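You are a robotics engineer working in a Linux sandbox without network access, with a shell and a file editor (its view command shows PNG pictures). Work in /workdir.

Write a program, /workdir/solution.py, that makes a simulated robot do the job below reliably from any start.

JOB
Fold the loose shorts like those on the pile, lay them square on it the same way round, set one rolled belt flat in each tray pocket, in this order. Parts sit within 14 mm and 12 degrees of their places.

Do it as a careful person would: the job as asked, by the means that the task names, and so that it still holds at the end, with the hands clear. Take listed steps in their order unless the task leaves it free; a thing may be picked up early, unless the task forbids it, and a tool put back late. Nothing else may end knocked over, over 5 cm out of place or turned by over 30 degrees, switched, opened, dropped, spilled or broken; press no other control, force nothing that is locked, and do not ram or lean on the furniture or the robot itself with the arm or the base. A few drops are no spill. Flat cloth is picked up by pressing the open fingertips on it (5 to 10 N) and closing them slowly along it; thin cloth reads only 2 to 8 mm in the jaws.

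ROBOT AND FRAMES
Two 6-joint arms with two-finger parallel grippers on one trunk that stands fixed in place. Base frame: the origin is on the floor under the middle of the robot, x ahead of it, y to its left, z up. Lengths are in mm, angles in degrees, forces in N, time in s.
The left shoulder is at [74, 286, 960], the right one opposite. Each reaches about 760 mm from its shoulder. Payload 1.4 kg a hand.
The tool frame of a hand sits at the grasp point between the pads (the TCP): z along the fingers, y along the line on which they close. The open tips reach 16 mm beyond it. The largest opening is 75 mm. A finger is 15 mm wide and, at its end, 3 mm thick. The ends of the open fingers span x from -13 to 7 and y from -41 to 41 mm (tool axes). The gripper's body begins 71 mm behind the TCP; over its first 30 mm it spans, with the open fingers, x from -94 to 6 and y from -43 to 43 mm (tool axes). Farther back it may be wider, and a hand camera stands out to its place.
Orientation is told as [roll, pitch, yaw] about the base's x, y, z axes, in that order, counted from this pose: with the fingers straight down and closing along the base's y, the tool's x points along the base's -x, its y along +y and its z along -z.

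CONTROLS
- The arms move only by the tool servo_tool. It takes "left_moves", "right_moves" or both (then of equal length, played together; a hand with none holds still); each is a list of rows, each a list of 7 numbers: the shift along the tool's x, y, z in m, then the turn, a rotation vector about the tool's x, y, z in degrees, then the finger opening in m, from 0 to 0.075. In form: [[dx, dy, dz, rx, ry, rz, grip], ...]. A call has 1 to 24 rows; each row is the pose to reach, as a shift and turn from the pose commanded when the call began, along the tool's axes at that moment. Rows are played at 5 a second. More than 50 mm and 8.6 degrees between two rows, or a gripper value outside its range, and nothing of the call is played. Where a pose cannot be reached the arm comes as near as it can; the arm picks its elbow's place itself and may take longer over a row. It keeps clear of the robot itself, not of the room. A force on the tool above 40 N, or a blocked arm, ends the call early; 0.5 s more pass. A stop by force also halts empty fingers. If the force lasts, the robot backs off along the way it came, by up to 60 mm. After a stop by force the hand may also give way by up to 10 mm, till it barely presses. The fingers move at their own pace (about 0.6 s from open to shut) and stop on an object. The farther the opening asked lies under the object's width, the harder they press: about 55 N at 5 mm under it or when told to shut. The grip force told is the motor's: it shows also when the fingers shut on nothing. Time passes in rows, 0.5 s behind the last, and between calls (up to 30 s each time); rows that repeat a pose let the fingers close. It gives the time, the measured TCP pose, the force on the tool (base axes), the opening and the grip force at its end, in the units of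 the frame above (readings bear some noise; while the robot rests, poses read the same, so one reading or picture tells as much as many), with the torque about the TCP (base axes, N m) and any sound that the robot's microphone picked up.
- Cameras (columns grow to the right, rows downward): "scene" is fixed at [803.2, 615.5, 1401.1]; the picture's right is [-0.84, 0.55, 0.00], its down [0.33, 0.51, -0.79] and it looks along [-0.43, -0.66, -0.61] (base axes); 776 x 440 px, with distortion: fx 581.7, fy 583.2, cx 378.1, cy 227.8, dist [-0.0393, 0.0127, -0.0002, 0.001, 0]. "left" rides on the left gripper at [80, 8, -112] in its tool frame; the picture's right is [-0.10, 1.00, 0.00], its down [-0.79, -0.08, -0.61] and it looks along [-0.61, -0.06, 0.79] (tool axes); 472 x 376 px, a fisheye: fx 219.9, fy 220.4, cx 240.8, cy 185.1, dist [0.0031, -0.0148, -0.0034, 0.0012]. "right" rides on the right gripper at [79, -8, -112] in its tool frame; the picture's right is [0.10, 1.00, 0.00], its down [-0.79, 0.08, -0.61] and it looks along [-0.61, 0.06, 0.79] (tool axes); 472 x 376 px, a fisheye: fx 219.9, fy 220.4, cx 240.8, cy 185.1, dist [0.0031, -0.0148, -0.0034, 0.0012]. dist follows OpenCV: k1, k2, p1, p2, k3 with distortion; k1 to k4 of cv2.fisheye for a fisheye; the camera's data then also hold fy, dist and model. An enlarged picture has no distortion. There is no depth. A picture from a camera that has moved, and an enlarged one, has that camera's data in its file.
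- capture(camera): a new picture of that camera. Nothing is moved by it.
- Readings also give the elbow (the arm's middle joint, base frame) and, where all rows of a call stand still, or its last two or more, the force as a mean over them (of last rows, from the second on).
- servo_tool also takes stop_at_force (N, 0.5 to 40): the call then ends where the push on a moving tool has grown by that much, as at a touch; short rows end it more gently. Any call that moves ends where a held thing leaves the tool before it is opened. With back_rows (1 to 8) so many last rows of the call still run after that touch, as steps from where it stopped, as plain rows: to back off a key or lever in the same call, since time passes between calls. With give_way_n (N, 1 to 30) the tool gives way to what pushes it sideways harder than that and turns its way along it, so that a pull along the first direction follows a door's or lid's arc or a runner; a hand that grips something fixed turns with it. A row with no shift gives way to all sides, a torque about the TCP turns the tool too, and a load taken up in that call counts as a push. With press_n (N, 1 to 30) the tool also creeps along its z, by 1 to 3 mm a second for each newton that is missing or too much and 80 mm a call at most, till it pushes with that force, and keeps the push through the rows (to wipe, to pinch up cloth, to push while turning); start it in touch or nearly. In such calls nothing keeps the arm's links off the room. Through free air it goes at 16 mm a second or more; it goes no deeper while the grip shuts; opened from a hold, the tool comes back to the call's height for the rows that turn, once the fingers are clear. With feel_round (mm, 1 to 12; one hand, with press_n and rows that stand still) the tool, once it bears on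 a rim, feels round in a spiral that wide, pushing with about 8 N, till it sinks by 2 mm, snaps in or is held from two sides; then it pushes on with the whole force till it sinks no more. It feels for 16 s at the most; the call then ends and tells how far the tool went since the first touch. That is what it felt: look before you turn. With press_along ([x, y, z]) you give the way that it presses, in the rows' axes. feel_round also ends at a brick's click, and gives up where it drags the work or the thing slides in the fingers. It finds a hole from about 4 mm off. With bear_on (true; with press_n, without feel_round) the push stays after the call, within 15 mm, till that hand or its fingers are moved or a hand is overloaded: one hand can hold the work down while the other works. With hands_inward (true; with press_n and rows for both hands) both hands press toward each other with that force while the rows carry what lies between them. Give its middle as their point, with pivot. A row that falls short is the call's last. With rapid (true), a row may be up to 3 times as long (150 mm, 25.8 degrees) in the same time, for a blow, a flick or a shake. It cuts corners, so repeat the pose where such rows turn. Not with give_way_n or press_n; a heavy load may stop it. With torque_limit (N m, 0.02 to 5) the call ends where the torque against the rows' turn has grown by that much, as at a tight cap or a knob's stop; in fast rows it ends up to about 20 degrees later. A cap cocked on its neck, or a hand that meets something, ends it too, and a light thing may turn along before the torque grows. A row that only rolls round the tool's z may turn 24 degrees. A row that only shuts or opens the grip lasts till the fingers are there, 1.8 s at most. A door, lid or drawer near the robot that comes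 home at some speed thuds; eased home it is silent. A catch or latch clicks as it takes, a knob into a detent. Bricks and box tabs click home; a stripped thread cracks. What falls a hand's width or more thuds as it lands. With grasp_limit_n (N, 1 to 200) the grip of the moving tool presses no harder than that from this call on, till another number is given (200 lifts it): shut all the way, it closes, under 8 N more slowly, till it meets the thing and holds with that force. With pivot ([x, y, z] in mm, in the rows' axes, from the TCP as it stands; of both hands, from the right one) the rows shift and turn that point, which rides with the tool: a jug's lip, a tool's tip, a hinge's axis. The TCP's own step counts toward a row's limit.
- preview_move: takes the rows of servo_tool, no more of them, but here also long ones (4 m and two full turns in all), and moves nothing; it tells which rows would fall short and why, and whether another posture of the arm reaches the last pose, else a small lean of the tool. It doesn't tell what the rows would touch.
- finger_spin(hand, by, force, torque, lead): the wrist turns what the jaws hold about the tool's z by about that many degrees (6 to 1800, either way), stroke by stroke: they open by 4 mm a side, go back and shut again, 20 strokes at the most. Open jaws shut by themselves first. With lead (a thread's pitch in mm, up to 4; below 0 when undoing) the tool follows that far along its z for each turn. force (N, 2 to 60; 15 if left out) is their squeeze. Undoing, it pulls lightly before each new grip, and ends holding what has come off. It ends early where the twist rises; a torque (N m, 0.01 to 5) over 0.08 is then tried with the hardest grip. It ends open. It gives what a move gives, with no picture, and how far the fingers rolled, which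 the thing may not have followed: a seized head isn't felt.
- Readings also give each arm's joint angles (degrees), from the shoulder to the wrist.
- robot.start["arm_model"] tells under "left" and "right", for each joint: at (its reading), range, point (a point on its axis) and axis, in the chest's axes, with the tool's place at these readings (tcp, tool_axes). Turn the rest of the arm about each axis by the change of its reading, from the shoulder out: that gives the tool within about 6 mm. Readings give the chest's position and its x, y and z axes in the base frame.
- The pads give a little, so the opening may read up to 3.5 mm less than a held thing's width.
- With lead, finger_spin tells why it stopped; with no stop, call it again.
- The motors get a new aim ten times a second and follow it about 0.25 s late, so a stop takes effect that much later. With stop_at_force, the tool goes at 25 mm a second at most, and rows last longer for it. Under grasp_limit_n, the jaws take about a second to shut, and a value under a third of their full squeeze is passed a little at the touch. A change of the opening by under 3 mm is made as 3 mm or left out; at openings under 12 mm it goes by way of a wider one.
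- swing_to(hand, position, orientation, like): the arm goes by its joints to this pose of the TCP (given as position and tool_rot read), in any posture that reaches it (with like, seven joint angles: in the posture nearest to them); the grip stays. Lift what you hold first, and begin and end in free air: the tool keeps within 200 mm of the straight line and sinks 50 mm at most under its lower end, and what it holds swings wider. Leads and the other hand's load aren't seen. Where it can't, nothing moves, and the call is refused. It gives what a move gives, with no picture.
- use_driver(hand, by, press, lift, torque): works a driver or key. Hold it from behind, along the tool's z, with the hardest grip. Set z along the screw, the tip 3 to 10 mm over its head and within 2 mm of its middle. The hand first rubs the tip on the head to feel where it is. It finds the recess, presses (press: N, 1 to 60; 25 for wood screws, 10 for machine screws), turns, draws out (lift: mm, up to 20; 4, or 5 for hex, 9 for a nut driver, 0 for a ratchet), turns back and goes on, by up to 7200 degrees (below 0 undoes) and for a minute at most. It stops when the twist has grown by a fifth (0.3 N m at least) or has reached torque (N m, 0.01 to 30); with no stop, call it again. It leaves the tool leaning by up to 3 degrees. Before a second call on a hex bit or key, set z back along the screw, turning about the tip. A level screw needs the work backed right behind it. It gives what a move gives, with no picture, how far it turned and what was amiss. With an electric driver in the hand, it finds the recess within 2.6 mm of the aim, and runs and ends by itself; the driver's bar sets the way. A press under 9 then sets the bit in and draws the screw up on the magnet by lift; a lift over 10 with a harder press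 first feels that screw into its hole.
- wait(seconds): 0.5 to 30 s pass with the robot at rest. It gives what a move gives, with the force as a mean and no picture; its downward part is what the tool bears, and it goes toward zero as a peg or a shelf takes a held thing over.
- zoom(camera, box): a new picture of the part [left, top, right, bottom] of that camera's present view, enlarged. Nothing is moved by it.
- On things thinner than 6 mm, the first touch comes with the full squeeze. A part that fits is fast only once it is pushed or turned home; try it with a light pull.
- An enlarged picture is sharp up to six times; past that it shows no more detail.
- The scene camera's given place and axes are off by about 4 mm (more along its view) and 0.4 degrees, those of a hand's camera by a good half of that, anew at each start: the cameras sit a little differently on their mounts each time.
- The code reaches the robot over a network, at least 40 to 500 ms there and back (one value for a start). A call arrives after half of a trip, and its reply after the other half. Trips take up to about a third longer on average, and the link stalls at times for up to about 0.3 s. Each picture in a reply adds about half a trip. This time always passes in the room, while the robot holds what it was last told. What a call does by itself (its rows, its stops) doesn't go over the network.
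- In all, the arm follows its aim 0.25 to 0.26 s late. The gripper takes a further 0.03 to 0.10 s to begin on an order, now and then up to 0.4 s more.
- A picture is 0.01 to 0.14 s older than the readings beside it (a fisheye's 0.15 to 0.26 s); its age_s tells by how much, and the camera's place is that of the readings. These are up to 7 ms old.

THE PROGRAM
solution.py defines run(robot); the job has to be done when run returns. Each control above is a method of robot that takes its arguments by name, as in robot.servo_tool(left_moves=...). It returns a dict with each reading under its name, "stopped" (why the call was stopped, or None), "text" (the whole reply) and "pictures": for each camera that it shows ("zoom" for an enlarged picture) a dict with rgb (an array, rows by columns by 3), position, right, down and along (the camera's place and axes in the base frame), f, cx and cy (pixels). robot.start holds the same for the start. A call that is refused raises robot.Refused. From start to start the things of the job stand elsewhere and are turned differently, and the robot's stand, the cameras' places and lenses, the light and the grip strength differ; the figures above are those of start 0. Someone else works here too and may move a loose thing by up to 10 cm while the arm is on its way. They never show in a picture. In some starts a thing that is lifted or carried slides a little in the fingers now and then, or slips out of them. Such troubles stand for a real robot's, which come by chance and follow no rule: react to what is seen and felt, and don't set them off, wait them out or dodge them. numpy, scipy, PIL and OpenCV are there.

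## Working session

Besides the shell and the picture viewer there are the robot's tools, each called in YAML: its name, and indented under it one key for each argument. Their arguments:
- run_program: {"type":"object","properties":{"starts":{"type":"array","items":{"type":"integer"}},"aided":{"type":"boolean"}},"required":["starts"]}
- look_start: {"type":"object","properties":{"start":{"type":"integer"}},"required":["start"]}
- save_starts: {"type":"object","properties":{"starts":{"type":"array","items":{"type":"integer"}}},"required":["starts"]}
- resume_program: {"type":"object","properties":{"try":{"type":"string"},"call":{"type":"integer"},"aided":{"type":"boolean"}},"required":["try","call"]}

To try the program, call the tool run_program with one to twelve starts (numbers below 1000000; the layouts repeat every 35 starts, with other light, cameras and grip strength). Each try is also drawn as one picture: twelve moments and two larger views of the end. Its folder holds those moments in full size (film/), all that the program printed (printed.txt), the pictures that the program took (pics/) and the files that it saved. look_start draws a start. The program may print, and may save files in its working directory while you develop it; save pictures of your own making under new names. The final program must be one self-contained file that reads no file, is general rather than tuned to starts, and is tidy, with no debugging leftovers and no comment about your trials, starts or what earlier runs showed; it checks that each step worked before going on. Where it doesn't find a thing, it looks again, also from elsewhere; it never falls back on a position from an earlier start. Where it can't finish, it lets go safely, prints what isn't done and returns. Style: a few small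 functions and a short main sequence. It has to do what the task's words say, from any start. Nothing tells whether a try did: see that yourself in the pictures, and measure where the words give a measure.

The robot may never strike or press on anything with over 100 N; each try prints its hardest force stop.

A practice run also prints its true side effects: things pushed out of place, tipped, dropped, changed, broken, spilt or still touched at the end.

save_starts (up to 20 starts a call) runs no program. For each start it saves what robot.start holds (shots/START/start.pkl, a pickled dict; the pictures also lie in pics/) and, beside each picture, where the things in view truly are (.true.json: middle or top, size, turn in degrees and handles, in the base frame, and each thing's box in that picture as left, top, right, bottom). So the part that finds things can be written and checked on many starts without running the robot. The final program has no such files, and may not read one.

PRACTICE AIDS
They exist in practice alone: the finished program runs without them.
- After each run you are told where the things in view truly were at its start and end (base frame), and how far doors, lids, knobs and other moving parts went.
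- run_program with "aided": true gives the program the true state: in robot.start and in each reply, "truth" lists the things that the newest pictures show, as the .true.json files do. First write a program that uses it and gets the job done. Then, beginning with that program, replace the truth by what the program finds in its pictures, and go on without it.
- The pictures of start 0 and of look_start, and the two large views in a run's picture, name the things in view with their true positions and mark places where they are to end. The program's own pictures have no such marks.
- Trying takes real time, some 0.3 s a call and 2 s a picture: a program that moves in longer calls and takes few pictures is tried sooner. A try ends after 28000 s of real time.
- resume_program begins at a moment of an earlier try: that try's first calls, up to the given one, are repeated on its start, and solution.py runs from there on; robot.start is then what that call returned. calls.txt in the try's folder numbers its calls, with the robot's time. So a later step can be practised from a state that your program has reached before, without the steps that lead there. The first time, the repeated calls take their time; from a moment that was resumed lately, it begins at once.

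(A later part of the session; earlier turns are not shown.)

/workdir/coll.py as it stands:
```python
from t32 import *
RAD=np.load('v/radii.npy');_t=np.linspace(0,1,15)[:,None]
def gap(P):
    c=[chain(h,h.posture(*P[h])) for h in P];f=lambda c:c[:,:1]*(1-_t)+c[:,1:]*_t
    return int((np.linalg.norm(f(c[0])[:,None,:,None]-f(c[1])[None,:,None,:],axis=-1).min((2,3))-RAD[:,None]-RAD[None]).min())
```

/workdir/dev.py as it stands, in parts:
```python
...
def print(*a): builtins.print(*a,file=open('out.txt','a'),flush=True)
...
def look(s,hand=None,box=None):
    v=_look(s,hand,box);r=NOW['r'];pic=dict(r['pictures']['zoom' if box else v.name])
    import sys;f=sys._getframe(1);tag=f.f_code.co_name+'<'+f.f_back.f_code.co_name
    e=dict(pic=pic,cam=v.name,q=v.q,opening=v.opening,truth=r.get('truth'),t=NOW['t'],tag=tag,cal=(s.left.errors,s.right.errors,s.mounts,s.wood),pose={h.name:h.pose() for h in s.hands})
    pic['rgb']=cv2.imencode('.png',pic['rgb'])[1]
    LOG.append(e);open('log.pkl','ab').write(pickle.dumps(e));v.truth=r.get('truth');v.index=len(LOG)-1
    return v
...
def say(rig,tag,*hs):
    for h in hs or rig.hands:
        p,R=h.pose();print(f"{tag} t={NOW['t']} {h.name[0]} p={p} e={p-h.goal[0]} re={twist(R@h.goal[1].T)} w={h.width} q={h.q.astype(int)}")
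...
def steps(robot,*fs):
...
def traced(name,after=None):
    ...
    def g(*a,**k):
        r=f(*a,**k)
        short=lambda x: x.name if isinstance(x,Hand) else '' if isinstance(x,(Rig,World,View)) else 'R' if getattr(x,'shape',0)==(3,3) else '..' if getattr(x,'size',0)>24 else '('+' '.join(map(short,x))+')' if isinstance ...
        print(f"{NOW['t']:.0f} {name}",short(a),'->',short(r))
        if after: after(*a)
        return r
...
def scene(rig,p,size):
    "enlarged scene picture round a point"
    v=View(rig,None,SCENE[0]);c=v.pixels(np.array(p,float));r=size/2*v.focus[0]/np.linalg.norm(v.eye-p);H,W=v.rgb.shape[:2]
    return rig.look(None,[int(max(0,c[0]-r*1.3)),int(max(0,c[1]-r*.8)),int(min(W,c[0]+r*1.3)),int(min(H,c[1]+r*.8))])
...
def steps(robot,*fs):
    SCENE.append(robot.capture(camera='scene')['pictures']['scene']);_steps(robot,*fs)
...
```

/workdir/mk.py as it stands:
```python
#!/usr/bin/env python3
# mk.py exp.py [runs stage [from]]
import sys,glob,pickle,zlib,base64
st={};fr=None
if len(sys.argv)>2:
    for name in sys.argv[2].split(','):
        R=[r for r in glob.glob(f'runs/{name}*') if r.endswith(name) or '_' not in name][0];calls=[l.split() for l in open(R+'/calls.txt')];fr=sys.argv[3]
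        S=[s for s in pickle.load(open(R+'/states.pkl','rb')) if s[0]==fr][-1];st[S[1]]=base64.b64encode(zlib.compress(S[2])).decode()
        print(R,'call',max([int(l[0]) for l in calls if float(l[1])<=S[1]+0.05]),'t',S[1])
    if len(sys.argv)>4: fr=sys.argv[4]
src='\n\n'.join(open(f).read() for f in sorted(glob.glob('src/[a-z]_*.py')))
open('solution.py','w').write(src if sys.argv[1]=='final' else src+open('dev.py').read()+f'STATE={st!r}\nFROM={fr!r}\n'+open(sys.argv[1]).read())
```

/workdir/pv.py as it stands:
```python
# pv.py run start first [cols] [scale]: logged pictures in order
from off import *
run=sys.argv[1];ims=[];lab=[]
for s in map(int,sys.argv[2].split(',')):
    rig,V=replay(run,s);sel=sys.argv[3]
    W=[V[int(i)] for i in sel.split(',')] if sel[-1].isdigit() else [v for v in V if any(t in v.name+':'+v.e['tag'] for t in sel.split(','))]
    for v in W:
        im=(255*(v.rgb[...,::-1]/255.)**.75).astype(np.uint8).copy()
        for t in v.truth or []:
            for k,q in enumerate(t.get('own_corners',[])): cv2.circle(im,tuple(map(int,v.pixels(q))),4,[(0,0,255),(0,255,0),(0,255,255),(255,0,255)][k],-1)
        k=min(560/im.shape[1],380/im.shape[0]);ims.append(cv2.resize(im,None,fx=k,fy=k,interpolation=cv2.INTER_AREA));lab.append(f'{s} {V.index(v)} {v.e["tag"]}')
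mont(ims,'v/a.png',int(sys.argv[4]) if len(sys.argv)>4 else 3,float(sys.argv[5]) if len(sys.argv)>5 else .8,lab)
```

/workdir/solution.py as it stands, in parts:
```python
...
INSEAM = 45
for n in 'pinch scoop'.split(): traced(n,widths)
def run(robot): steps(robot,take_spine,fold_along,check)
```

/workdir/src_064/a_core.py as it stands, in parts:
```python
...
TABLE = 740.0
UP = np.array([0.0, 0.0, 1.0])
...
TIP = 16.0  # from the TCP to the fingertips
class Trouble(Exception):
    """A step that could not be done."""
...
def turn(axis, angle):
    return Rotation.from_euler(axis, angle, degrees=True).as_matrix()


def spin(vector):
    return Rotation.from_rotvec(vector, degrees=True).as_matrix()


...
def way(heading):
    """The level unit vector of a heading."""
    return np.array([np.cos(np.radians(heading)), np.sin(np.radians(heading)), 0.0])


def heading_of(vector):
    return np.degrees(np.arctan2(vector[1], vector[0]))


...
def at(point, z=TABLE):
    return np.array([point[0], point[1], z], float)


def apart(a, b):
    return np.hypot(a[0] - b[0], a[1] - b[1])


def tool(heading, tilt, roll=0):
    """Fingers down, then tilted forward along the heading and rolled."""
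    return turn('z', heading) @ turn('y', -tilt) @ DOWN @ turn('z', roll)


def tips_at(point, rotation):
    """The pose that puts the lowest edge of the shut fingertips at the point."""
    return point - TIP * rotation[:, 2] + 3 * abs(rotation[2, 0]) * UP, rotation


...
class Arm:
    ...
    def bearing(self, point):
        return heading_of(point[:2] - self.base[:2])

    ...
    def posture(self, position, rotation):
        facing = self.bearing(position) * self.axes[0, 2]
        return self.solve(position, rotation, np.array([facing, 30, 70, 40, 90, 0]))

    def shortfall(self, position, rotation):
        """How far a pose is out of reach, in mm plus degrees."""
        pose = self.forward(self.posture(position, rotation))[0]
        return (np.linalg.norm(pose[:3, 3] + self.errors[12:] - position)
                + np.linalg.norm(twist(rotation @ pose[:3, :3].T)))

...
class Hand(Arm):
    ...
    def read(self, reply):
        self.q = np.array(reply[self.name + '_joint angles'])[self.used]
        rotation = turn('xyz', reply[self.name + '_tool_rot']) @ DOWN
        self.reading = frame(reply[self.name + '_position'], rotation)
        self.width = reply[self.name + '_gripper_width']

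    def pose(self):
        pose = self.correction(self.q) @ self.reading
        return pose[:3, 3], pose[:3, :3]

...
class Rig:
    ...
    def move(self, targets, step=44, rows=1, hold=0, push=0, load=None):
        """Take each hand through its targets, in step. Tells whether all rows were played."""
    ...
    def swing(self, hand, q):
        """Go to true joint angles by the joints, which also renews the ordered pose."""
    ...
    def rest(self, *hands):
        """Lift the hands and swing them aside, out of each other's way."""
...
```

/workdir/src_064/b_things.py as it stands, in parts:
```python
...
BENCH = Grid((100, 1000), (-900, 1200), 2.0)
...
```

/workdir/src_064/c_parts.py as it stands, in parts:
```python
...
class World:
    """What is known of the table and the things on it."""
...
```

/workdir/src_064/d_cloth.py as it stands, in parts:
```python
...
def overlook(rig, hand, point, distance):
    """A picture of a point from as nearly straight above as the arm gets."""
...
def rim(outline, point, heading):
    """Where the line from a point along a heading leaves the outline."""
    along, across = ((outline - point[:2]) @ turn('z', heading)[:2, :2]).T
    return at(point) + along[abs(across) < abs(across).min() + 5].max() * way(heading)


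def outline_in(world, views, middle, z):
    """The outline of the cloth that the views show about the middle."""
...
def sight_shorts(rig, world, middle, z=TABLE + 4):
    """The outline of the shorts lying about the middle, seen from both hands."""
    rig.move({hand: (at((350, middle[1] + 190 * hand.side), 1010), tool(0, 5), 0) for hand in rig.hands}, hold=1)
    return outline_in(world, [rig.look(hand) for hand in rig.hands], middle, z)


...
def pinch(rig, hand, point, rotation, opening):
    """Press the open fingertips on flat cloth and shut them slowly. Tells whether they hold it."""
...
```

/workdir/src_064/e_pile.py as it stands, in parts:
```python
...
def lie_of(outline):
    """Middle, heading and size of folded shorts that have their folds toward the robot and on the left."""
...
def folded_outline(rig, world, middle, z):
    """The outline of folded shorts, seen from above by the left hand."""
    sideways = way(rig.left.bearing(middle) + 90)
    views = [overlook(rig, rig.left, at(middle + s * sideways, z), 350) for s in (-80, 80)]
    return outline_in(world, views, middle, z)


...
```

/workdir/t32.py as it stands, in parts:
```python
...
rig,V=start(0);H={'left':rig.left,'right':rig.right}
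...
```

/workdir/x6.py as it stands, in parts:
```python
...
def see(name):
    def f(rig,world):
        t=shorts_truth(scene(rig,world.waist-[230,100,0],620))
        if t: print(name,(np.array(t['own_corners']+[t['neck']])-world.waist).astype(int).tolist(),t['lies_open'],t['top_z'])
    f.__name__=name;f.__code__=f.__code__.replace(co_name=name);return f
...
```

View /workdir/v/a.png

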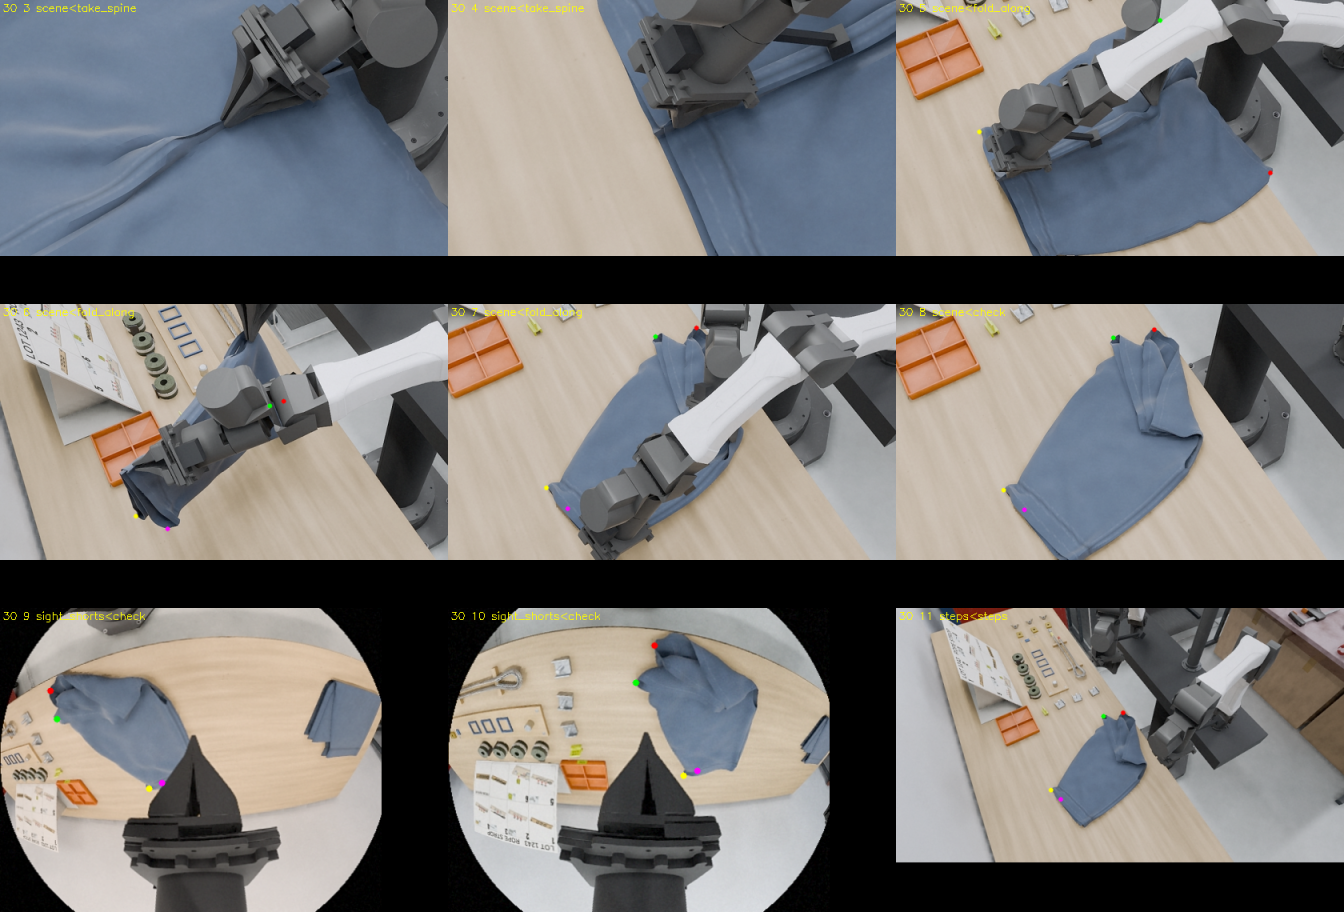

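```bash
cd /workdir && cat > x7.py <<'E'
def crotch_of(outline):
    cells = BENCH.cells(outline)
    defects = cv2.convexityDefects(cells, cv2.convexHull(cells, returnPoints=False))[:, 0]
    return at(outline[defects[defects[:, 3].argmax(), 2]])

def gap_at(outline, point, heading):
    along, across = ((outline - point[:2]) @ turn('z', heading)[:2, :2]).T
    near = across[abs(along) < 4]
    left, right = near[near > 0].min(), near[near < 0].max()
    return at(point) + (left + right) / 2 * way(heading + 90), left - right

def leaning(hand, point, rotation, least):
    outward = way(hand.bearing(point))
    poses = [tips_at(point, spin(np.cross(outward, UP) * lean) @ rotation) for lean in range(least, 86, 5)]
    return min(poses, key=lambda pose: max(1, hand.shortfall(pose[0] + 12 * outward, pose[1])))

def reaching(hand, point, heading, least=20):
    rotations = [tool(heading, tilt) for tilt in range(least, 48, 3)]
    return min(rotations, key=lambda rotation: max(1, hand.shortfall(*tips_at(point + 8 * way(hand.bearing(point)), rotation))))

def take_spine(rig, world):
    left, right = rig.hands
    outline = sight_shorts(rig, world, world.waist - [230, 0, 0])
    crotch = crotch_of(outline)
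    station = world.waist - [70, 0, 0]
    middle = (rim(outline, station, 90) + rim(outline, station, -90)) / 2
    heading = heading_of(middle - crotch)
    gaps = [gap_at(outline, crotch - s * way(heading), heading) for s in range(30, 125, 5)]
    print([int(g[1]) for g in gaps])
    gap = [point for i, (point, width) in enumerate(gaps) if i == 0 or width < GAP and point[0] > world.edge + 25][-1]
    heading = heading_of(middle - gap)
    rig.rest(right)
    near = outline_in(world, [overlook(rig, left, station, 300)], station, TABLE + 4)
    top = rim(near, middle, heading) - 18 * way(heading)
    print('crotch', crotch, 'middle', middle, 'gap', gap, 'top', top, 'heading', heading)
    world.span, world.heading = apart(top, gap), heading
    rig.rest(left)
    a = pinch(rig, right, gap, reaching(right, gap, heading), 75)
    rig.move({right: leaning(right, at(gap, TABLE + 22), tool(heading, 0), 50)})
    b = pinch(rig, left, top, reaching(left, top, heading), 40)
    scene(rig, world.waist - [230, 0, -40], 620)
    if not (a and b): raise Trouble('spine')

def spine_poses(rig, world, top, low):
    low = top + (low - top) * (world.span - 4) / np.linalg.norm(low - top)
    rotation = tool(heading_of(top - low), 0)
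    return {rig.left: leaning(rig.left, top, rotation, 25), rig.right: leaning(rig.right, low, rotation, 45)}

def spine_path(world, start):
    end, final = at((max(610, world.edge + 380), world.waist[1] + 150)), 12
    low = end - world.span * way(final)
    def lay(a, b, za, zb): return at(end + a * way(final - 90), za), at(low + b * way(final - 80), zb)
    first = at(start, 830), at(start - world.span * way(world.heading), 830)
    return end, final, [first, lay(190, 270, 960, 980), lay(235, 345, 1040, 1075)], [lay(235, 335, 975, 1030), lay(215, 260, 925, 960), lay(90, 95, 820, 825), lay(30, 30, 775, 775), lay(0, 0, 762, 762)]

def fold_along(rig, world):
    end, final, up, down = spine_path(world, rig.left.goal[0] + TIP * rig.left.goal[1][:, 2])
    def through(stations, **how):
        poses = [spine_poses(rig, world, *s) for s in stations]
        return rig.move({hand: [p[hand] for p in poses] for hand in rig.hands}, **how)
    through(up, step=30, hold=4, load=1.8)
    scene(rig, at(np.mean(up[-1], 0), 920), 620); say(rig, 'hang')
    through(down, step=25, hold=1, load=0)
    rig.move({hand: (None, None, 25) for hand in rig.hands}, hold=1)
    rig.move({rig.left: (rig.left.goal[0] + [0, 20, 200], None), rig.right: (rig.right.goal[0] + [0, -20, 130], None)})
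    world.top, world.heading = end, final
    world.half = end - 215 * way(final) - 120 * way(final + 90)

def report(rig, world, point, heading):
    t = shorts_truth(scene(rig, point, 560))
    if t:
        P = (np.array(t['own_corners'] + [t['neck']]) - t['neck']) @ turn('z', heading)
        print(P.astype(int).tolist(), t['lies_open'], t['top_z'])

def fold_across(rig, world):
    heading = world.heading
    rig.rest(rig.right); rig.rest(rig.left); report(rig, world, world.half, heading)
    outline = sight_shorts(rig, world, world.half, TABLE + 6)
    station = world.top - 100 * way(heading + 90) - STATION * way(heading)
    ends = {hand: rim(outline, station, heading + 90 * hand.side) for hand in rig.hands}
    print('ends', *ends.values(), apart(*ends.values()), 'waist', apart(rim(outline, station, heading), station))
    half = apart(*ends.values()) / 2 - 20
    def grip(hand, heading, tilt): return tool(heading - 90 * hand.side, tilt)
    for hand in rig.hands:
        point = ends[hand] - 16 * way(heading + 90 * hand.side)
        rotation = grip(hand, heading, 25)
        rig.swing(hand, hand.posture(at(point, 930), rotation))
        pinch(rig, hand, point, rotation, 50)
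    scene(rig, world.half, 450)
    heading, end = 0, at((372, min(world.waist[1] + 70, 90)), 0)

    def poses(hand, stations):
        return [leaning(hand, end + s * way(heading) + half * way(heading + 90 * hand.side) + z * UP, grip(hand, heading, 25), 0)
                for s, z in stations]

    up = [(100, 900), (230, 1020), (290, 1020)]
    down = [(280, 990), (230, 950), (75, 800), (35, 775), (0, 770)]
    rig.move({hand: (hand.goal[0] + 110 * UP, None) for hand in rig.hands}, step=30, load=1)
    scene(rig, world.half, 560)
    rig.move({hand: poses(hand, up) for hand in rig.hands}, step=30, hold=3, load=1.8)
    scene(rig, at(end + [290, 0, 0], 900), 500); say(rig, 'hang')
    rig.move({hand: poses(hand, down) for hand in rig.hands}, step=25, hold=1, load=0)
    rig.move({hand: (None, None, 25) for hand in rig.hands}, hold=1)
    rig.move({hand: (hand.goal[0] + [-10, 40 * hand.side, 130], None) for hand in rig.hands})
    world.packet = at(end + 125 * way(heading) - 20 * way(heading + 90))

def check(rig, world):
    rig.rest(rig.right); rig.rest(rig.left); report(rig, world, world.packet, 0)
    lie_of(folded_outline(rig, world, world.packet, TABLE + 14))
def shorts_truth(*vs):
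    for v in vs:
        for t in v.truth or []:
            if 'own_corners' in t: return t
GAP = 58; STATION = 220
for n in 'pinch scoop lie_of'.split(): traced(n,widths)
def run(robot): steps(robot,take_spine,fold_along,fold_across,check)
E
cat > t30.py <<'E'
from coll import *
exec(open('x7.py').read().split('GAP = ')[0])
for yc,edge in ((0,240),(50,290),(50,140),(120,190),(200,290),(180,190)):
    w=World();w.waist=at((660,yc));w.edge=edge;w.span=330;w.heading=0
    end,final,up,down=spine_path(w,w.waist)
    P=[spine_poses(rig,w,*x) for x in up+down]
    for h in rig.hands: print(yc,edge,h.name,dry(h,[p[h] for p in P])[:2],P[2][h][0].astype(int),P[-1][h][0].astype(int),[int(np.degrees(np.arccos(-p[h][1][2,2]))) for p in P],int(min((p[h][0]-p[h][1]@[44,0,135])[0] for p in P)))
    print('   gaps',[gap(p) for p in P])
    st=end-220*way(12);G={h:tips_at(st-(16 if h.side>0 else 250)*way(102),tool(12-90*h.side,25)) for h in rig.hands};print('   cross',[int(h.shortfall(*G[h])) for h in G],gap(G))
    E=at((372,min(yc+70,90)),0)
    P=[{h:leaning(h,E+[s,115*h.side,z],tool(-90*h.side,25),0) for h in rig.hands} for s,z in [(100, 900), (230, 1020), (290, 1020),(280, 990), (230, 950), (75, 800), (35, 775), (0, 770)]]
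    for h in rig.hands: print('    ',h.name,dry(h,[p[h] for p in [G]+P])[:2],[int(np.degrees(np.arccos(-p[h][1][2,2]))) for p in P])
    print('   gaps',[gap(p) for p in P])
E
python3 t30.py;./mk.py x7.py 064_start30 carry_hem take_spine
```

```text
0 240 left (0, 6) [ 656  -71 1046] [613 151 777] [45, 54, 70, 65, 59, 34, 24, 25] 574
0 240 right (0, 7) [ 386 -258 1092] [295  72 774] [45, 45, 45, 45, 45, 45, 44, 45] 282
   gaps [134, 190, 202, 199, 184, 167, 146, 146]
   cross [0, 0] 183
     left (0, 13) [24, 38, 49, 45, 34, 24, 24, 24]
     right (0, 13) [24, 45, 58, 54, 41, 24, 24, 24]
   gaps [180, 186, 188, 187, 186, 180, 178, 175]
50 290 left (0, 6) [ 704  -22 1044] [660 201 776] [45, 65, 80, 70, 65, 45, 34, 35] 594
50 290 right (0, 5) [ 437 -209 1092] [344 122 774] [45, 45, 45, 45, 45, 45, 45, 45] 307
   gaps [133, 184, 201, 196, 181, 149, 121, 119]
   cross [0, 0] 184
     left (0, 13) [24, 37, 49, 45, 34, 24, 24, 24]
     right (0, 7) [24, 50, 58, 54, 42, 24, 24, 24]
   gaps [180, 187, 188, 187, 186, 180, 179, 176]
50 140 left (0, 6) [ 646  -22 1048] [603 201 777] [45, 50, 65, 54, 50, 29, 24, 25] 565
50 140 right (0, 6) [ 377 -210 1092] [285 122 774] [45, 45, 45, 45, 45, 45, 45, 45] 279
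   gaps [133, 188, 197, 192, 181, 149, 139, 138]
   cross [0, 0] 182
     left (0, 13) [24, 37, 49, 45, 34, 24, 24, 24]
     right (0, 8) [24, 50, 58, 54, 42, 24, 24, 24]
   gaps [180, 187, 188, 187, 186, 180, 179, 176]
120 190 left (0, 8) [ 646   45 1050] [603 270 777] [40, 45, 55, 50, 45, 24, 24, 25] 572
120 190 right (0, 5) [ 377 -142 1092] [286 191 774] [45, 45, 45, 45, 45, 45, 45, 45] 286
   gaps [98, 184, 190, 186, 177, 112, 113, 112]
   cross [0, 0] 183
     left (0, 13) [24, 37, 49, 45, 34, 24, 24, 24]
     right (0, 7) [24, 50, 58, 54, 42, 24, 24, 24]
   gaps [180, 187, 188, 187, 186, 180, 179, 176]
200 290 left (0, 7) [ 704  123 1048] [662 349 777] [35, 54, 65, 60, 54, 39, 34, 30] 607
200 290 right (0, 6) [ 438  -63 1092] [346 272 774] [45, 45, 45, 45, 45, 45, 45, 45] 323
   gaps [55, 163, 183, 181, 143, 78, 61, 37]
   cross [0, 3] 186
     left (0, 13) [24, 37, 49, 45, 34, 24, 24, 24]
     right (0, 9) [24, 50, 58, 54, 42, 24, 24, 24]
   gaps [180, 187, 188, 187, 186, 180, 179, 176]
180 190 left (0, 6) [ 646  104 1050] [603 329 777] [35, 39, 55, 45, 39, 24, 24, 25] 567
180 190 right (0, 5) [ 378  -83 1092] [286 251 774] [45, 45, 45, 45, 45, 45, 45, 45] 290
   gaps [62, 161, 184, 182, 143, 87, 89, 88]
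   cross [0, 0] 184
     left (0, 13) [24, 37, 49, 45, 34, 24, 24, 24]
     right (0, 7) [24, 50, 58, 54, 42, 24, 24, 24]
   gaps [180, 187, 188, 187, 186, 180, 179, 176]
runs/064_start30 call 265 t 363.4
```

resume_program:
  try: "064_start30"
  call: 265
  aided: true

```text
start 30: the program ran to its end; ended at 513 s after 99 calls; force stops 0; side effects: none; picture: runs/071_start30/film.png
truly, at the start (base frame, mm): blue work shorts middle [477.0, 528.0, 773.0], its own corners (two of the hem, then the upper outer ends) [[429.0, 537.0, 741.0], [444.0, 423.0, 741.0], [552.0, 416.0, 747.0], [570.0, 541.0, 742.0]], the middle of its top edge [509.0, 457.0, 741.0], 18% lying open; orange tray middle [703.0, 32.0, 751.0], turned -54.0 degrees; rolled belt middle [357.0, -5.0, 758.0], turned 134.0 degrees; rolled belt middle [500.0, -77.0, 758.0], turned 36.0 degrees; rolled belt middle [539.0, 293.0, 758.0], turned -92.0 degrees; rolled belt middle [503.0, 212.0, 758.0], turned 11.0 degrees; looped wire rope middle [380.0, -465.0, 759.0], turned -90.0 degrees; rope rest middle [380.0, -450.0, 747.0], turned -90.0 degrees; clip body middle [370.0, -160.0, 759.0], turned -86.0 degrees; clip body middle [455.0, -164.0, 759.0], turned -97.0 degrees; clip body middle [540.0, -168.0, 759.0], turned -81.0 degrees; clip saddle middle [375.0, -730.0, 744.0], turned -96.0 degrees; clip saddle middle [460.0, -730.0, 744.0], turned -85.0 degrees; lot tag middle [615.0, -160.0, 759.0], turned -82.0 degrees
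truly, at the end (base frame, mm): blue work shorts middle [547.0, 102.0, 755.0], its own corners (two of the hem, then the upper outer ends) [[429.0, 280.0, 741.0], [454.0, -58.0, 751.0], [724.0, -28.0, 763.0], [691.0, 95.0, 751.0]], the middle of its top edge [725.0, 147.0, 744.0], 47% lying open; orange tray middle [747.0, -151.0, 751.0], turned -89.0 degrees; rolled belt middle [618.0, -279.0, 758.0], turned 91.0 degrees; rolled belt middle [613.0, -361.0, 758.0], turned 3.0 degrees; rolled belt middle [614.0, -529.0, 758.0], turned 164.0 degrees; rolled belt middle [615.0, -445.0, 758.0], turned -53.0 degrees; looped wire rope middle [380.0, -465.0, 759.0], turned -90.0 degrees; rope rest middle [380.0, -450.0, 747.0], turned -90.0 degrees; lot tag middle [615.0, -160.0, 759.0], turned -82.0 degrees; clip body middle [540.0, -168.0, 759.0], turned -81.0 degrees; clip body middle [455.0, -164.0, 759.0], turned -97.0 degrees; clip body middle [370.0, -160.0, 759.0], turned -86.0 degrees; clip saddle middle [375.0, -730.0, 744.0], turned -96.0 degrees
   w',rig.left.width,rig.right.width)
                                        ^^^^^^^^
AttributeError: 'numpy.ndarray' object has no attribute 'left'
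```

```bash
cd /workdir; r=$(ls runs | tail -1); echo $r; cat runs/$r/out.txt; python3 pv.py ${r:0:3} 30 scene:scene,folded_outline
```

```text
071_start30
== take_spine t 0 real 4
[35, 37, 39, 39, 41, 41, 45, 45, 47, 49, 51, 51, 53, 55, 55, 55, 57, 57, 61]
crotch [458. 204. 740.] middle [645. 207. 740.] gap [342.9 209.  740. ] top [716.  206.5 740. ] heading -0.37294546238948895
399 pinch ( right [342.9 209.  740. ] R 75) -> True
      w 0.0 1.1
421 pinch ( left [716.  206.5 740. ] R 40) -> True
      w 8.2 0.0
== fold_along t 422.2 real 120
hang t=428.5 l p=[ 705.2  125.4 1044.9] e=[ 0.9  1.4 -2.6] re=[ 0.4 -0.1 -0.2] w=7.8 q=[ 9 48 49 15 82 45]
hang t=428.5 r p=[ 396.3  -67.4 1099.2] e=[3.1 5.1 6.9] re=[ 1.6 -1.6  0.1] w=0.0 q=[35  0 87 45 91  0]
== fold_across t 437.2 real 153
[[-229, 248, 8], [-412, -187, 13], [8, -40, 14], [-24, -48, 8], [0, 0, 0]] 0.54 812.0
ends [452.9 313.3 740. ] [528.6 -43.  740. ] 364.31483603831003 waist 275.6271654821709
464 pinch ( left [456.2 297.7 740. ] R 50) -> True
      w 1.9 0.0
480 pinch ( right [525.3 -27.4 740. ] R 50) -> True
      w 1.9 2.7
hang t=489.4 l p=[ 650.8  256.7 1043.5] e=[-2.1 -3.  11.6] re=[-0.2 -1.  -0.2] w=1.9 q=[ -1  46  36  58  58 -87]
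hang t=489.4 r p=[ 652.3  -79.6 1038.6] e=[-1.5  2.4  7.4] re=[ 0.4 -0.6  0.4] w=2.5 q=[ 17  47  39  43  65 -74]
== check t 497.2 real 269
[[-296, 133, -3], [-271, -205, 7], [-1, -175, 19], [-34, -52, 7], [0, 0, 0]] 0.47 804.0
512 lie_of (..) -> ([546.7 105.3 740. ] -8.5 [388.9 438.5])
Traceback (most recent call last):
  File "solution.py", line 1412, in steps
    mark(rig,world,f.__name__);f(rig,world)
                               ~^^^^^^^^^^^
  File "solution.py", line 1548, in check
    lie_of(folded_outline(rig, world, world.packet, TABLE + 14))
    ~~~~~~^^^^^^^^^^^^^^^^^^^^^^^^^^^^^^^^^^^^^^^^^^^^^^^^^^^^^^
  File "solution.py", line 1422, in g
    if after: after(*a)
              ~~~~~^^^^
  File "solution.py", line 1437, in widths
    def widths(rig,*a): print('      w',rig.left.width,rig.right.width)
                                        ^^^^^^^^
AttributeError: 'numpy.ndarray' object has no attribute 'left'
```

View /workdir/v/a.png

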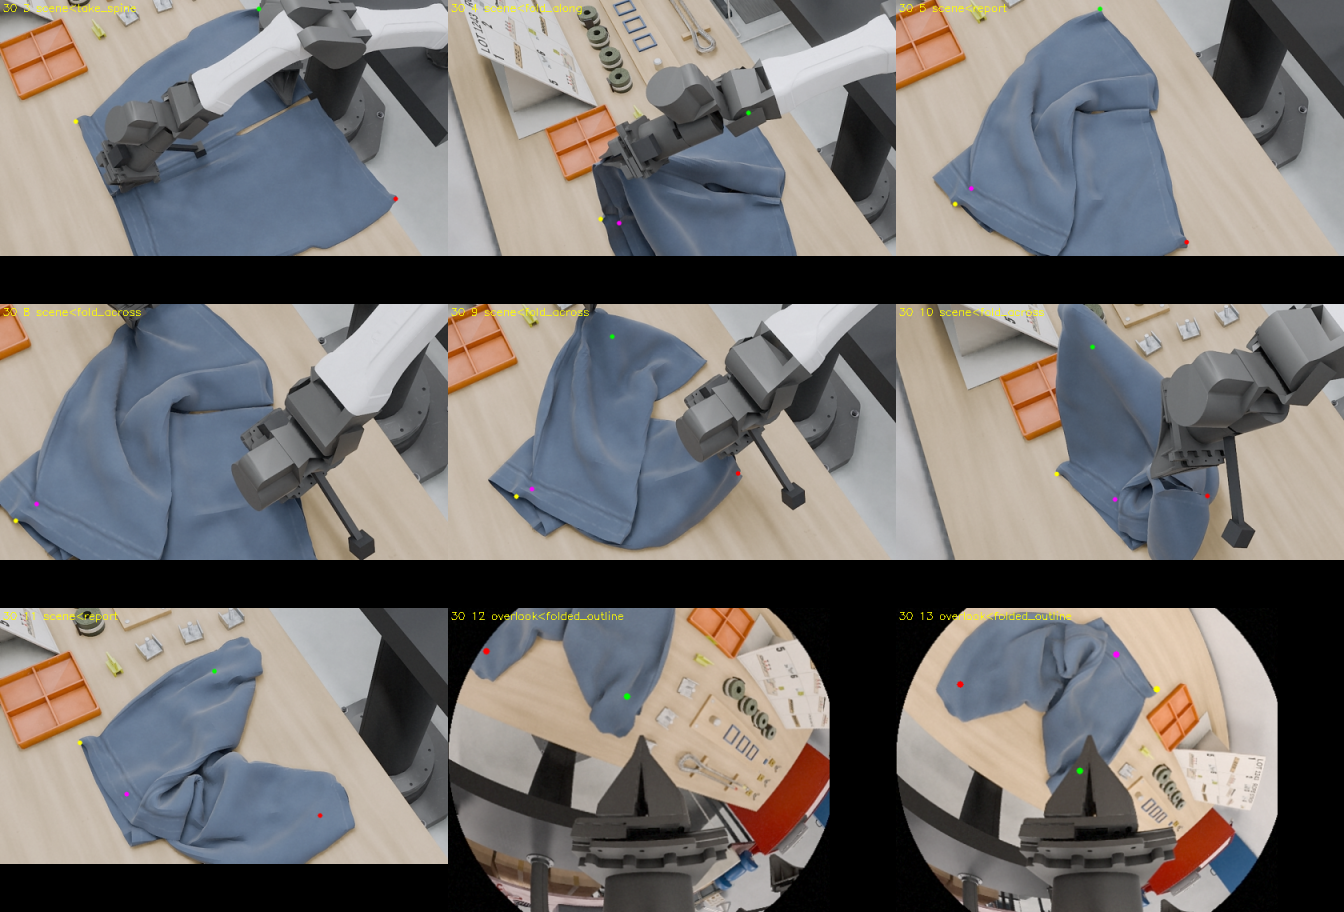

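```bash
cd /workdir && python3 - <<'E'
s=open('x7.py').read()
s=s.replace("""    a = pinch(rig, right, gap, reaching(right, gap, heading), 75)
""","""    pinch(rig, right, gap, reaching(right, gap, heading), 75)
    rig.move({right: (None, None, 30)}, hold=1)
    a = pinch(rig, right, gap, reaching(right, gap, heading), 60)
""")
s=s.replace("if not (a and b): raise","if not (a and b and right.width > 2.5): raise")
s=s.replace("for n in 'pinch scoop lie_of'.split(): traced(n,widths)","for n in 'pinch scoop'.split(): traced(n,widths)\ntraced('lie_of')")
open('x7.py','w').write(s)
E
./mk.py x7.py 064_start30 carry_hem take_spine
```

```text
runs/064_start30 call 265 t 363.4
```

resume_program:
  try: "064_start30"
  call: 265
  aided: true

```text
start 30: the program ran to its end; ended at 534 s after 110 calls; force stops 0; side effects: none; picture: runs/072_start30/film.png
truly, at the start (base frame, mm): blue work shorts middle [477.0, 528.0, 773.0], its own corners (two of the hem, then the upper outer ends) [[429.0, 537.0, 741.0], [444.0, 423.0, 741.0], [552.0, 416.0, 747.0], [570.0, 541.0, 742.0]], the middle of its top edge [509.0, 457.0, 741.0], 18% lying open; orange tray middle [703.0, 32.0, 751.0], turned -54.0 degrees; rolled belt middle [357.0, -5.0, 758.0], turned 134.0 degrees; rolled belt middle [500.0, -77.0, 758.0], turned 36.0 degrees; rolled belt middle [539.0, 293.0, 758.0], turned -92.0 degrees; rolled belt middle [503.0, 212.0, 758.0], turned 11.0 degrees; looped wire rope middle [380.0, -465.0, 759.0], turned -90.0 degrees; rope rest middle [380.0, -450.0, 747.0], turned -90.0 degrees; clip body middle [370.0, -160.0, 759.0], turned -86.0 degrees; clip body middle [455.0, -164.0, 759.0], turned -97.0 degrees; clip body middle [540.0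, -168.0, 759.0], turned -81.0 degrees; clip saddle middle [375.0, -730.0, 744.0], turned -96.0 degrees; clip saddle middle [460.0, -730.0, 744.0], turned -85.0 degrees; lot tag middle [615.0, -160.0, 759.0], turned -82.0 degrees
truly, at the end (base frame, mm): blue work shorts middle [503.0, 134.0, 754.0], its own corners (two of the hem, then the upper outer ends) [[526.0, 202.0, 741.0], [562.0, -21.0, 741.0], [603.0, 1.0, 751.0], [651.0, 173.0, 749.0]], the middle of its top edge [624.0, 180.0, 769.0], 35% lying open; orange tray middle [747.0, -151.0, 751.0], turned -89.0 degrees; rolled belt middle [618.0, -279.0, 758.0], turned 91.0 degrees; rolled belt middle [613.0, -361.0, 758.0], turned 3.0 degrees; rolled belt middle [614.0, -529.0, 758.0], turned 164.0 degrees; rolled belt middle [615.0, -445.0, 758.0], turned -53.0 degrees; looped wire rope middle [380.0, -465.0, 759.0], turned -90.0 degrees; rope rest middle [380.0, -450.0, 747.0], turned -90.0 degrees; lot tag middle [615.0, -160.0, 759.0], turned -82.0 degrees; clip body middle [540.0, -168.0, 759.0], turned -81.0 degrees; clip body middle [455.0, -164.0, 759.0], turned -97.0 degrees; clip body middle [370.0, -160.0, 759.0], turned -86.0 degrees; clip saddle middle [375.0, -730.0, 744.0], turned -96.0 degrees
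```

```bash
cd /workdir; r=$(ls runs | tail -1); echo $r; cat runs/$r/out.txt; python3 pv.py ${r:0:3} 30 scene:scene,folded_outline
```

```text
072_start30
== take_spine t 0 real 4
[35, 37, 39, 39, 41, 41, 45, 45, 47, 49, 51, 51, 53, 55, 55, 55, 57, 57, 61]
crotch [458. 204. 740.] middle [645. 207. 740.] gap [342.9 209.  740. ] top [716.  206.5 740. ] heading -0.37294546238948895
400 pinch ( right [342.9 209.  740. ] R 75) -> True
      w 0.0 1.1
416 pinch ( right [342.9 209.  740. ] R 60) -> True
      w 0.0 3.1
439 pinch ( left [716.  206.5 740. ] R 40) -> True
      w 8.0 3.1
== fold_along t 440.3 real 146
hang t=446.6 l p=[ 705.1  123.4 1052.9] e=[ 0.8 -0.7  5.5] re=[-0.  -1.  -0.5] w=3.1 q=[ 9 48 48 15 82 45]
hang t=446.6 r p=[ 395.6  -69.7 1090.7] e=[ 2.4  2.9 -1.6] re=[ 0.6 -0.1 -0.1] w=3.1 q=[34  0 87 45 91  0]
== fold_across t 455.3 real 185
[[-466, -183, -50], [-483, -220, -1], [-12, -174, -4], [-31, -144, -12], [0, 0, 0]] 0.5 765.0
ends [449.1 331.  740. ] [504.4  70.9 740. ] 265.838609169874 waist 226.30396206384506
487 pinch ( left [452.5 315.3 740. ] R 50) -> True
      w 6.1 0.0
501 pinch ( right [501.1  86.6 740. ] R 50) -> True
      w 6.1 1.9
hang t=509.9 l p=[ 649.8  209.6 1030.1] e=[-3.3 -1.5 -1.6] re=[-0.1  1.  -0.2] w=4.0 q=[  3  47  37  56  58 -82]
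hang t=509.9 r p=[ 653.2  -31.5 1039.8] e=[-0.2  2.1  9.8] re=[ 0.6 -1.2  0.4] w=1.9 q=[ 21  46  46  30  65 -70]
== check t 517.6 real 315
[[-98, 22, -28], [-62, -201, -28], [-21, -179, -18], [27, -7, -20], [0, 0, 0]] 0.35 783.0
532 lie_of (..) -> ([499.4 122.2 740. ] 12.6 [327.4 340.3])
== end t 532.4 real 324
```

View /workdir/v/a.png

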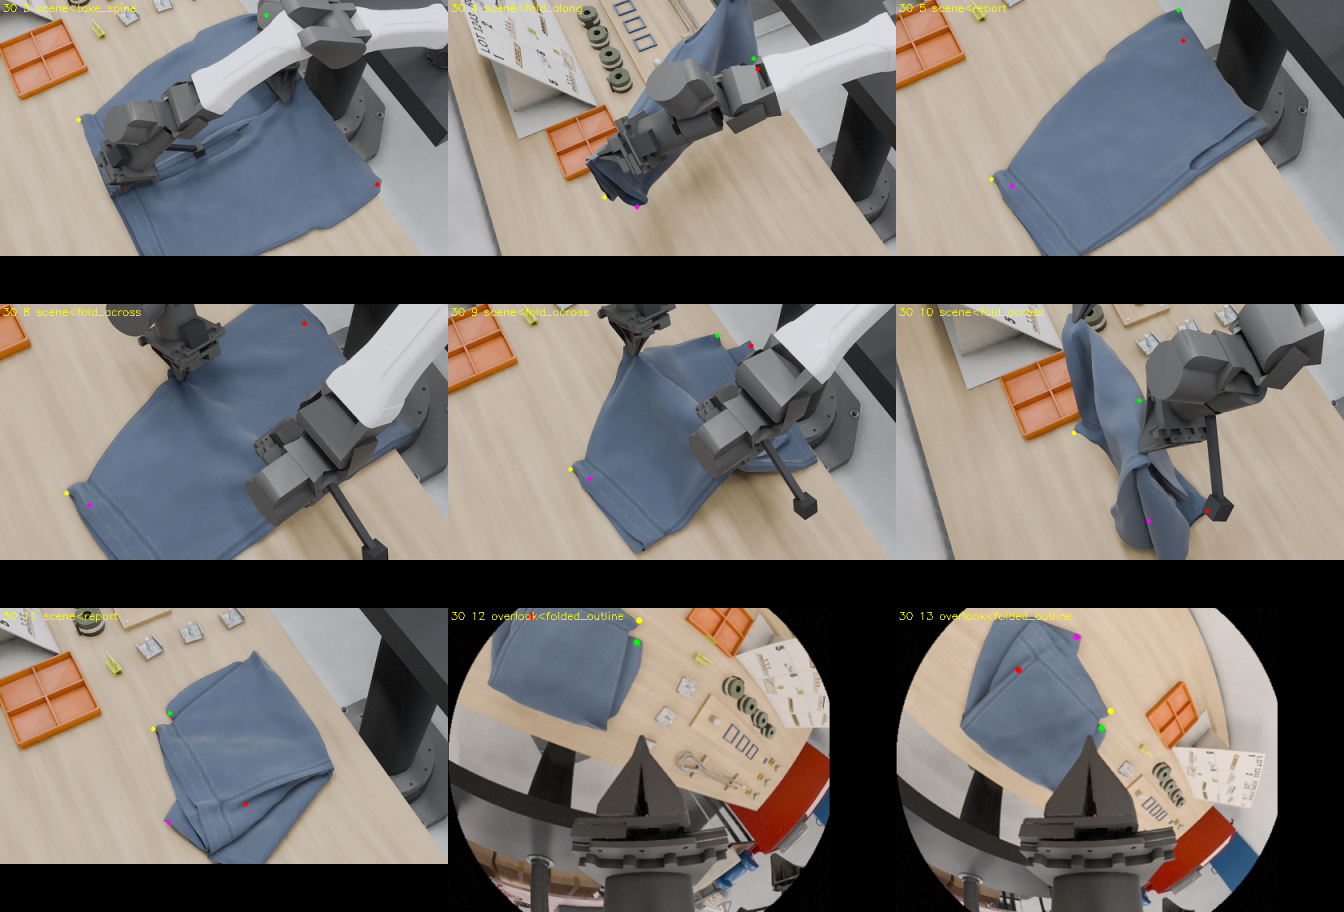

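```bash
cd /workdir && python3 - <<'E'
s=open('x7.py').read()
s=s.replace("top = rim(near, middle, heading) - 18 * way(heading)","top = rim(near, middle, heading) - 24 * way(heading) - 5 * way(heading + 90)")
s=s.replace("reaching(left, top, heading), 40)","reaching(left, top, heading), 65)")
s=s.replace("STATION = 220","STATION = 228")
s=s.replace("half = apart(*ends.values()) / 2 - 20","half = apart(*ends.values()) / 2 - 33")
s=s.replace("point = ends[hand] - 16 * way(heading + 90 * hand.side)","point = ends[hand] - (22 if hand.side > 0 else 38) * way(heading + 90 * hand.side)")
s=s.replace("pinch(rig, hand, point, rotation, 50)","pinch(rig, hand, point, rotation, 72)")
s=s.replace("""    print('ends',""","""    side = tool(heading + 75, 62); rig.rest(rig.left); rig.move({rig.right: (ends[rig.right] - 45 * way(heading + 90) + 55 * UP + [20, 0, 0], side, 75)}, hold=1); rig.look(rig.right); rig.rest(rig.right)
    print('ends',""")
open('x7.py','w').write(s)
E
./mk.py x7.py 064_start30 carry_hem take_spine
```

```text
runs/064_start30 call 265 t 363.4
```

resume_program:
  try: "064_start30"
  call: 265
  aided: true

```text
start 30: the program ran to its end; ended at 547 s after 115 calls; force stops 0; side effects: none; picture: runs/073_start30/film.png
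truly, at the start (base frame, mm): blue work shorts middle [477.0, 528.0, 773.0], its own corners (two of the hem, then the upper outer ends) [[429.0, 537.0, 741.0], [444.0, 423.0, 741.0], [552.0, 416.0, 747.0], [570.0, 541.0, 742.0]], the middle of its top edge [509.0, 457.0, 741.0], 18% lying open; orange tray middle [703.0, 32.0, 751.0], turned -54.0 degrees; rolled belt middle [357.0, -5.0, 758.0], turned 134.0 degrees; rolled belt middle [500.0, -77.0, 758.0], turned 36.0 degrees; rolled belt middle [539.0, 293.0, 758.0], turned -92.0 degrees; rolled belt middle [503.0, 212.0, 758.0], turned 11.0 degrees; looped wire rope middle [380.0, -465.0, 759.0], turned -90.0 degrees; rope rest middle [380.0, -450.0, 747.0], turned -90.0 degrees; clip body middle [370.0, -160.0, 759.0], turned -86.0 degrees; clip body middle [455.0, -164.0, 759.0], turned -97.0 degrees; clip body middle [540.0, -168.0, 759.0], turned -81.0 degrees; clip saddle middle [375.0, -730.0, 744.0], turned -96.0 degrees; clip saddle middle [460.0, -730.0, 744.0], turned -85.0 degrees; lot tag middle [615.0, -160.0, 759.0], turned -82.0 degrees
truly, at the end (base frame, mm): blue work shorts middle [490.0, 117.0, 754.0], its own corners (two of the hem, then the upper outer ends) [[582.0, 174.0, 741.0], [536.0, -42.0, 753.0], [630.0, 40.0, 749.0], [637.0, 111.0, 743.0]], the middle of its top edge [612.0, 212.0, 773.0], 34% lying open; orange tray middle [747.0, -151.0, 751.0], turned -89.0 degrees; rolled belt middle [618.0, -279.0, 758.0], turned 91.0 degrees; rolled belt middle [613.0, -361.0, 758.0], turned 3.0 degrees; rolled belt middle [614.0, -529.0, 758.0], turned 164.0 degrees; rolled belt middle [615.0, -445.0, 758.0], turned -53.0 degrees; looped wire rope middle [380.0, -465.0, 759.0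], turned -90.0 degrees; rope rest middle [380.0, -450.0, 747.0], turned -90.0 degrees; lot tag middle [615.0, -160.0, 759.0], turned -82.0 degrees; clip body middle [540.0, -168.0, 759.0], turned -81.0 degrees; clip body middle [455.0, -164.0, 759.0], turned -97.0 degrees; clip body middle [370.0, -160.0, 759.0], turned -86.0 degrees; clip saddle middle [375.0, -730.0, 744.0], turned -96.0 degrees
```

```bash
cd /workdir; r=$(ls runs | tail -1); echo $r; cat runs/$r/out.txt; python3 pv.py ${r:0:3} 30 'scene:scene,folded_outline,right:fold_across<'
```

```text
073_start30
== take_spine t 0 real 4
[35, 37, 37, 37, 41, 41, 45, 45, 47, 47, 51, 51, 51, 55, 55, 55, 57, 57, 59]
crotch [460. 206. 740.] middle [645. 207. 740.] gap [345. 209. 740.] top [710.  201.6 740. ] heading -0.3798605846063239
398 pinch ( right [345. 209. 740.] R 75) -> True
      w 0.0 1.3
   !! 409.6 servo_tool stopped in row 6 (right hand): the held thing left the tool; the commanded pose is now the measured one []
414 pinch ( right [345. 209. 740.] R 60) -> True
      w 0.0 2.7
432 pinch ( left [710.  201.6 740. ] R 65) -> True
      w 4.8 2.7
== fold_along t 432.9 real 133
hang t=439.2 l p=[ 703.   122.6 1043.1] e=[-1.4 -1.5 -4.3] re=[ 0.3 -0.  -0.7] w=4.8 q=[ 9 48 50 14 82 46]
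hang t=439.2 r p=[ 410.3  -66.6 1088.1] e=[ 8.7  4.2 -4.3] re=[0.6 1.  0.2] w=2.7 q=[33  4 83 46 90 -1]
== fold_across t 448.0 real 174
[[-468, -217, -14], [-460, -254, -2], [3, -173, 9], [-10, -149, -13], [0, 0, 0]] 0.49 775.0
ends [441.6 327.9 740. ] [497.1  66.7 740. ] 267.08607931478065 waist 258.904152919653
489 pinch ( left [446.2 306.4 740. ] R 72) -> True
      w 5.7 75.0
513 pinch ( right [489.2 103.8 740. ] R 72) -> True
      w 5.5 3.4
hang t=522.7 l p=[ 649.6  198.  1032.6] e=[-3.5 -0.9  1. ] re=[-0.   0.8  0.2] w=5.5 q=[  4  47  37  56  58 -80]
hang t=522.7 r p=[ 653.   -19.3 1040. ] e=[-0.6  2.1 10.1] re=[ 0.5 -1.2  0.2] w=3.1 q=[ 23  47  44  30  66 -69]
== check t 530.4 real 371
[[-30, -38, -32], [-76, -254, -20], [18, -172, -24], [25, -101, -30], [0, 0, 0]] 0.34 785.0
545 lie_of (..) -> ([482.4 115.2 740. ] 14.4 [307.8 347.1])
== end t 545.1 real 381
```

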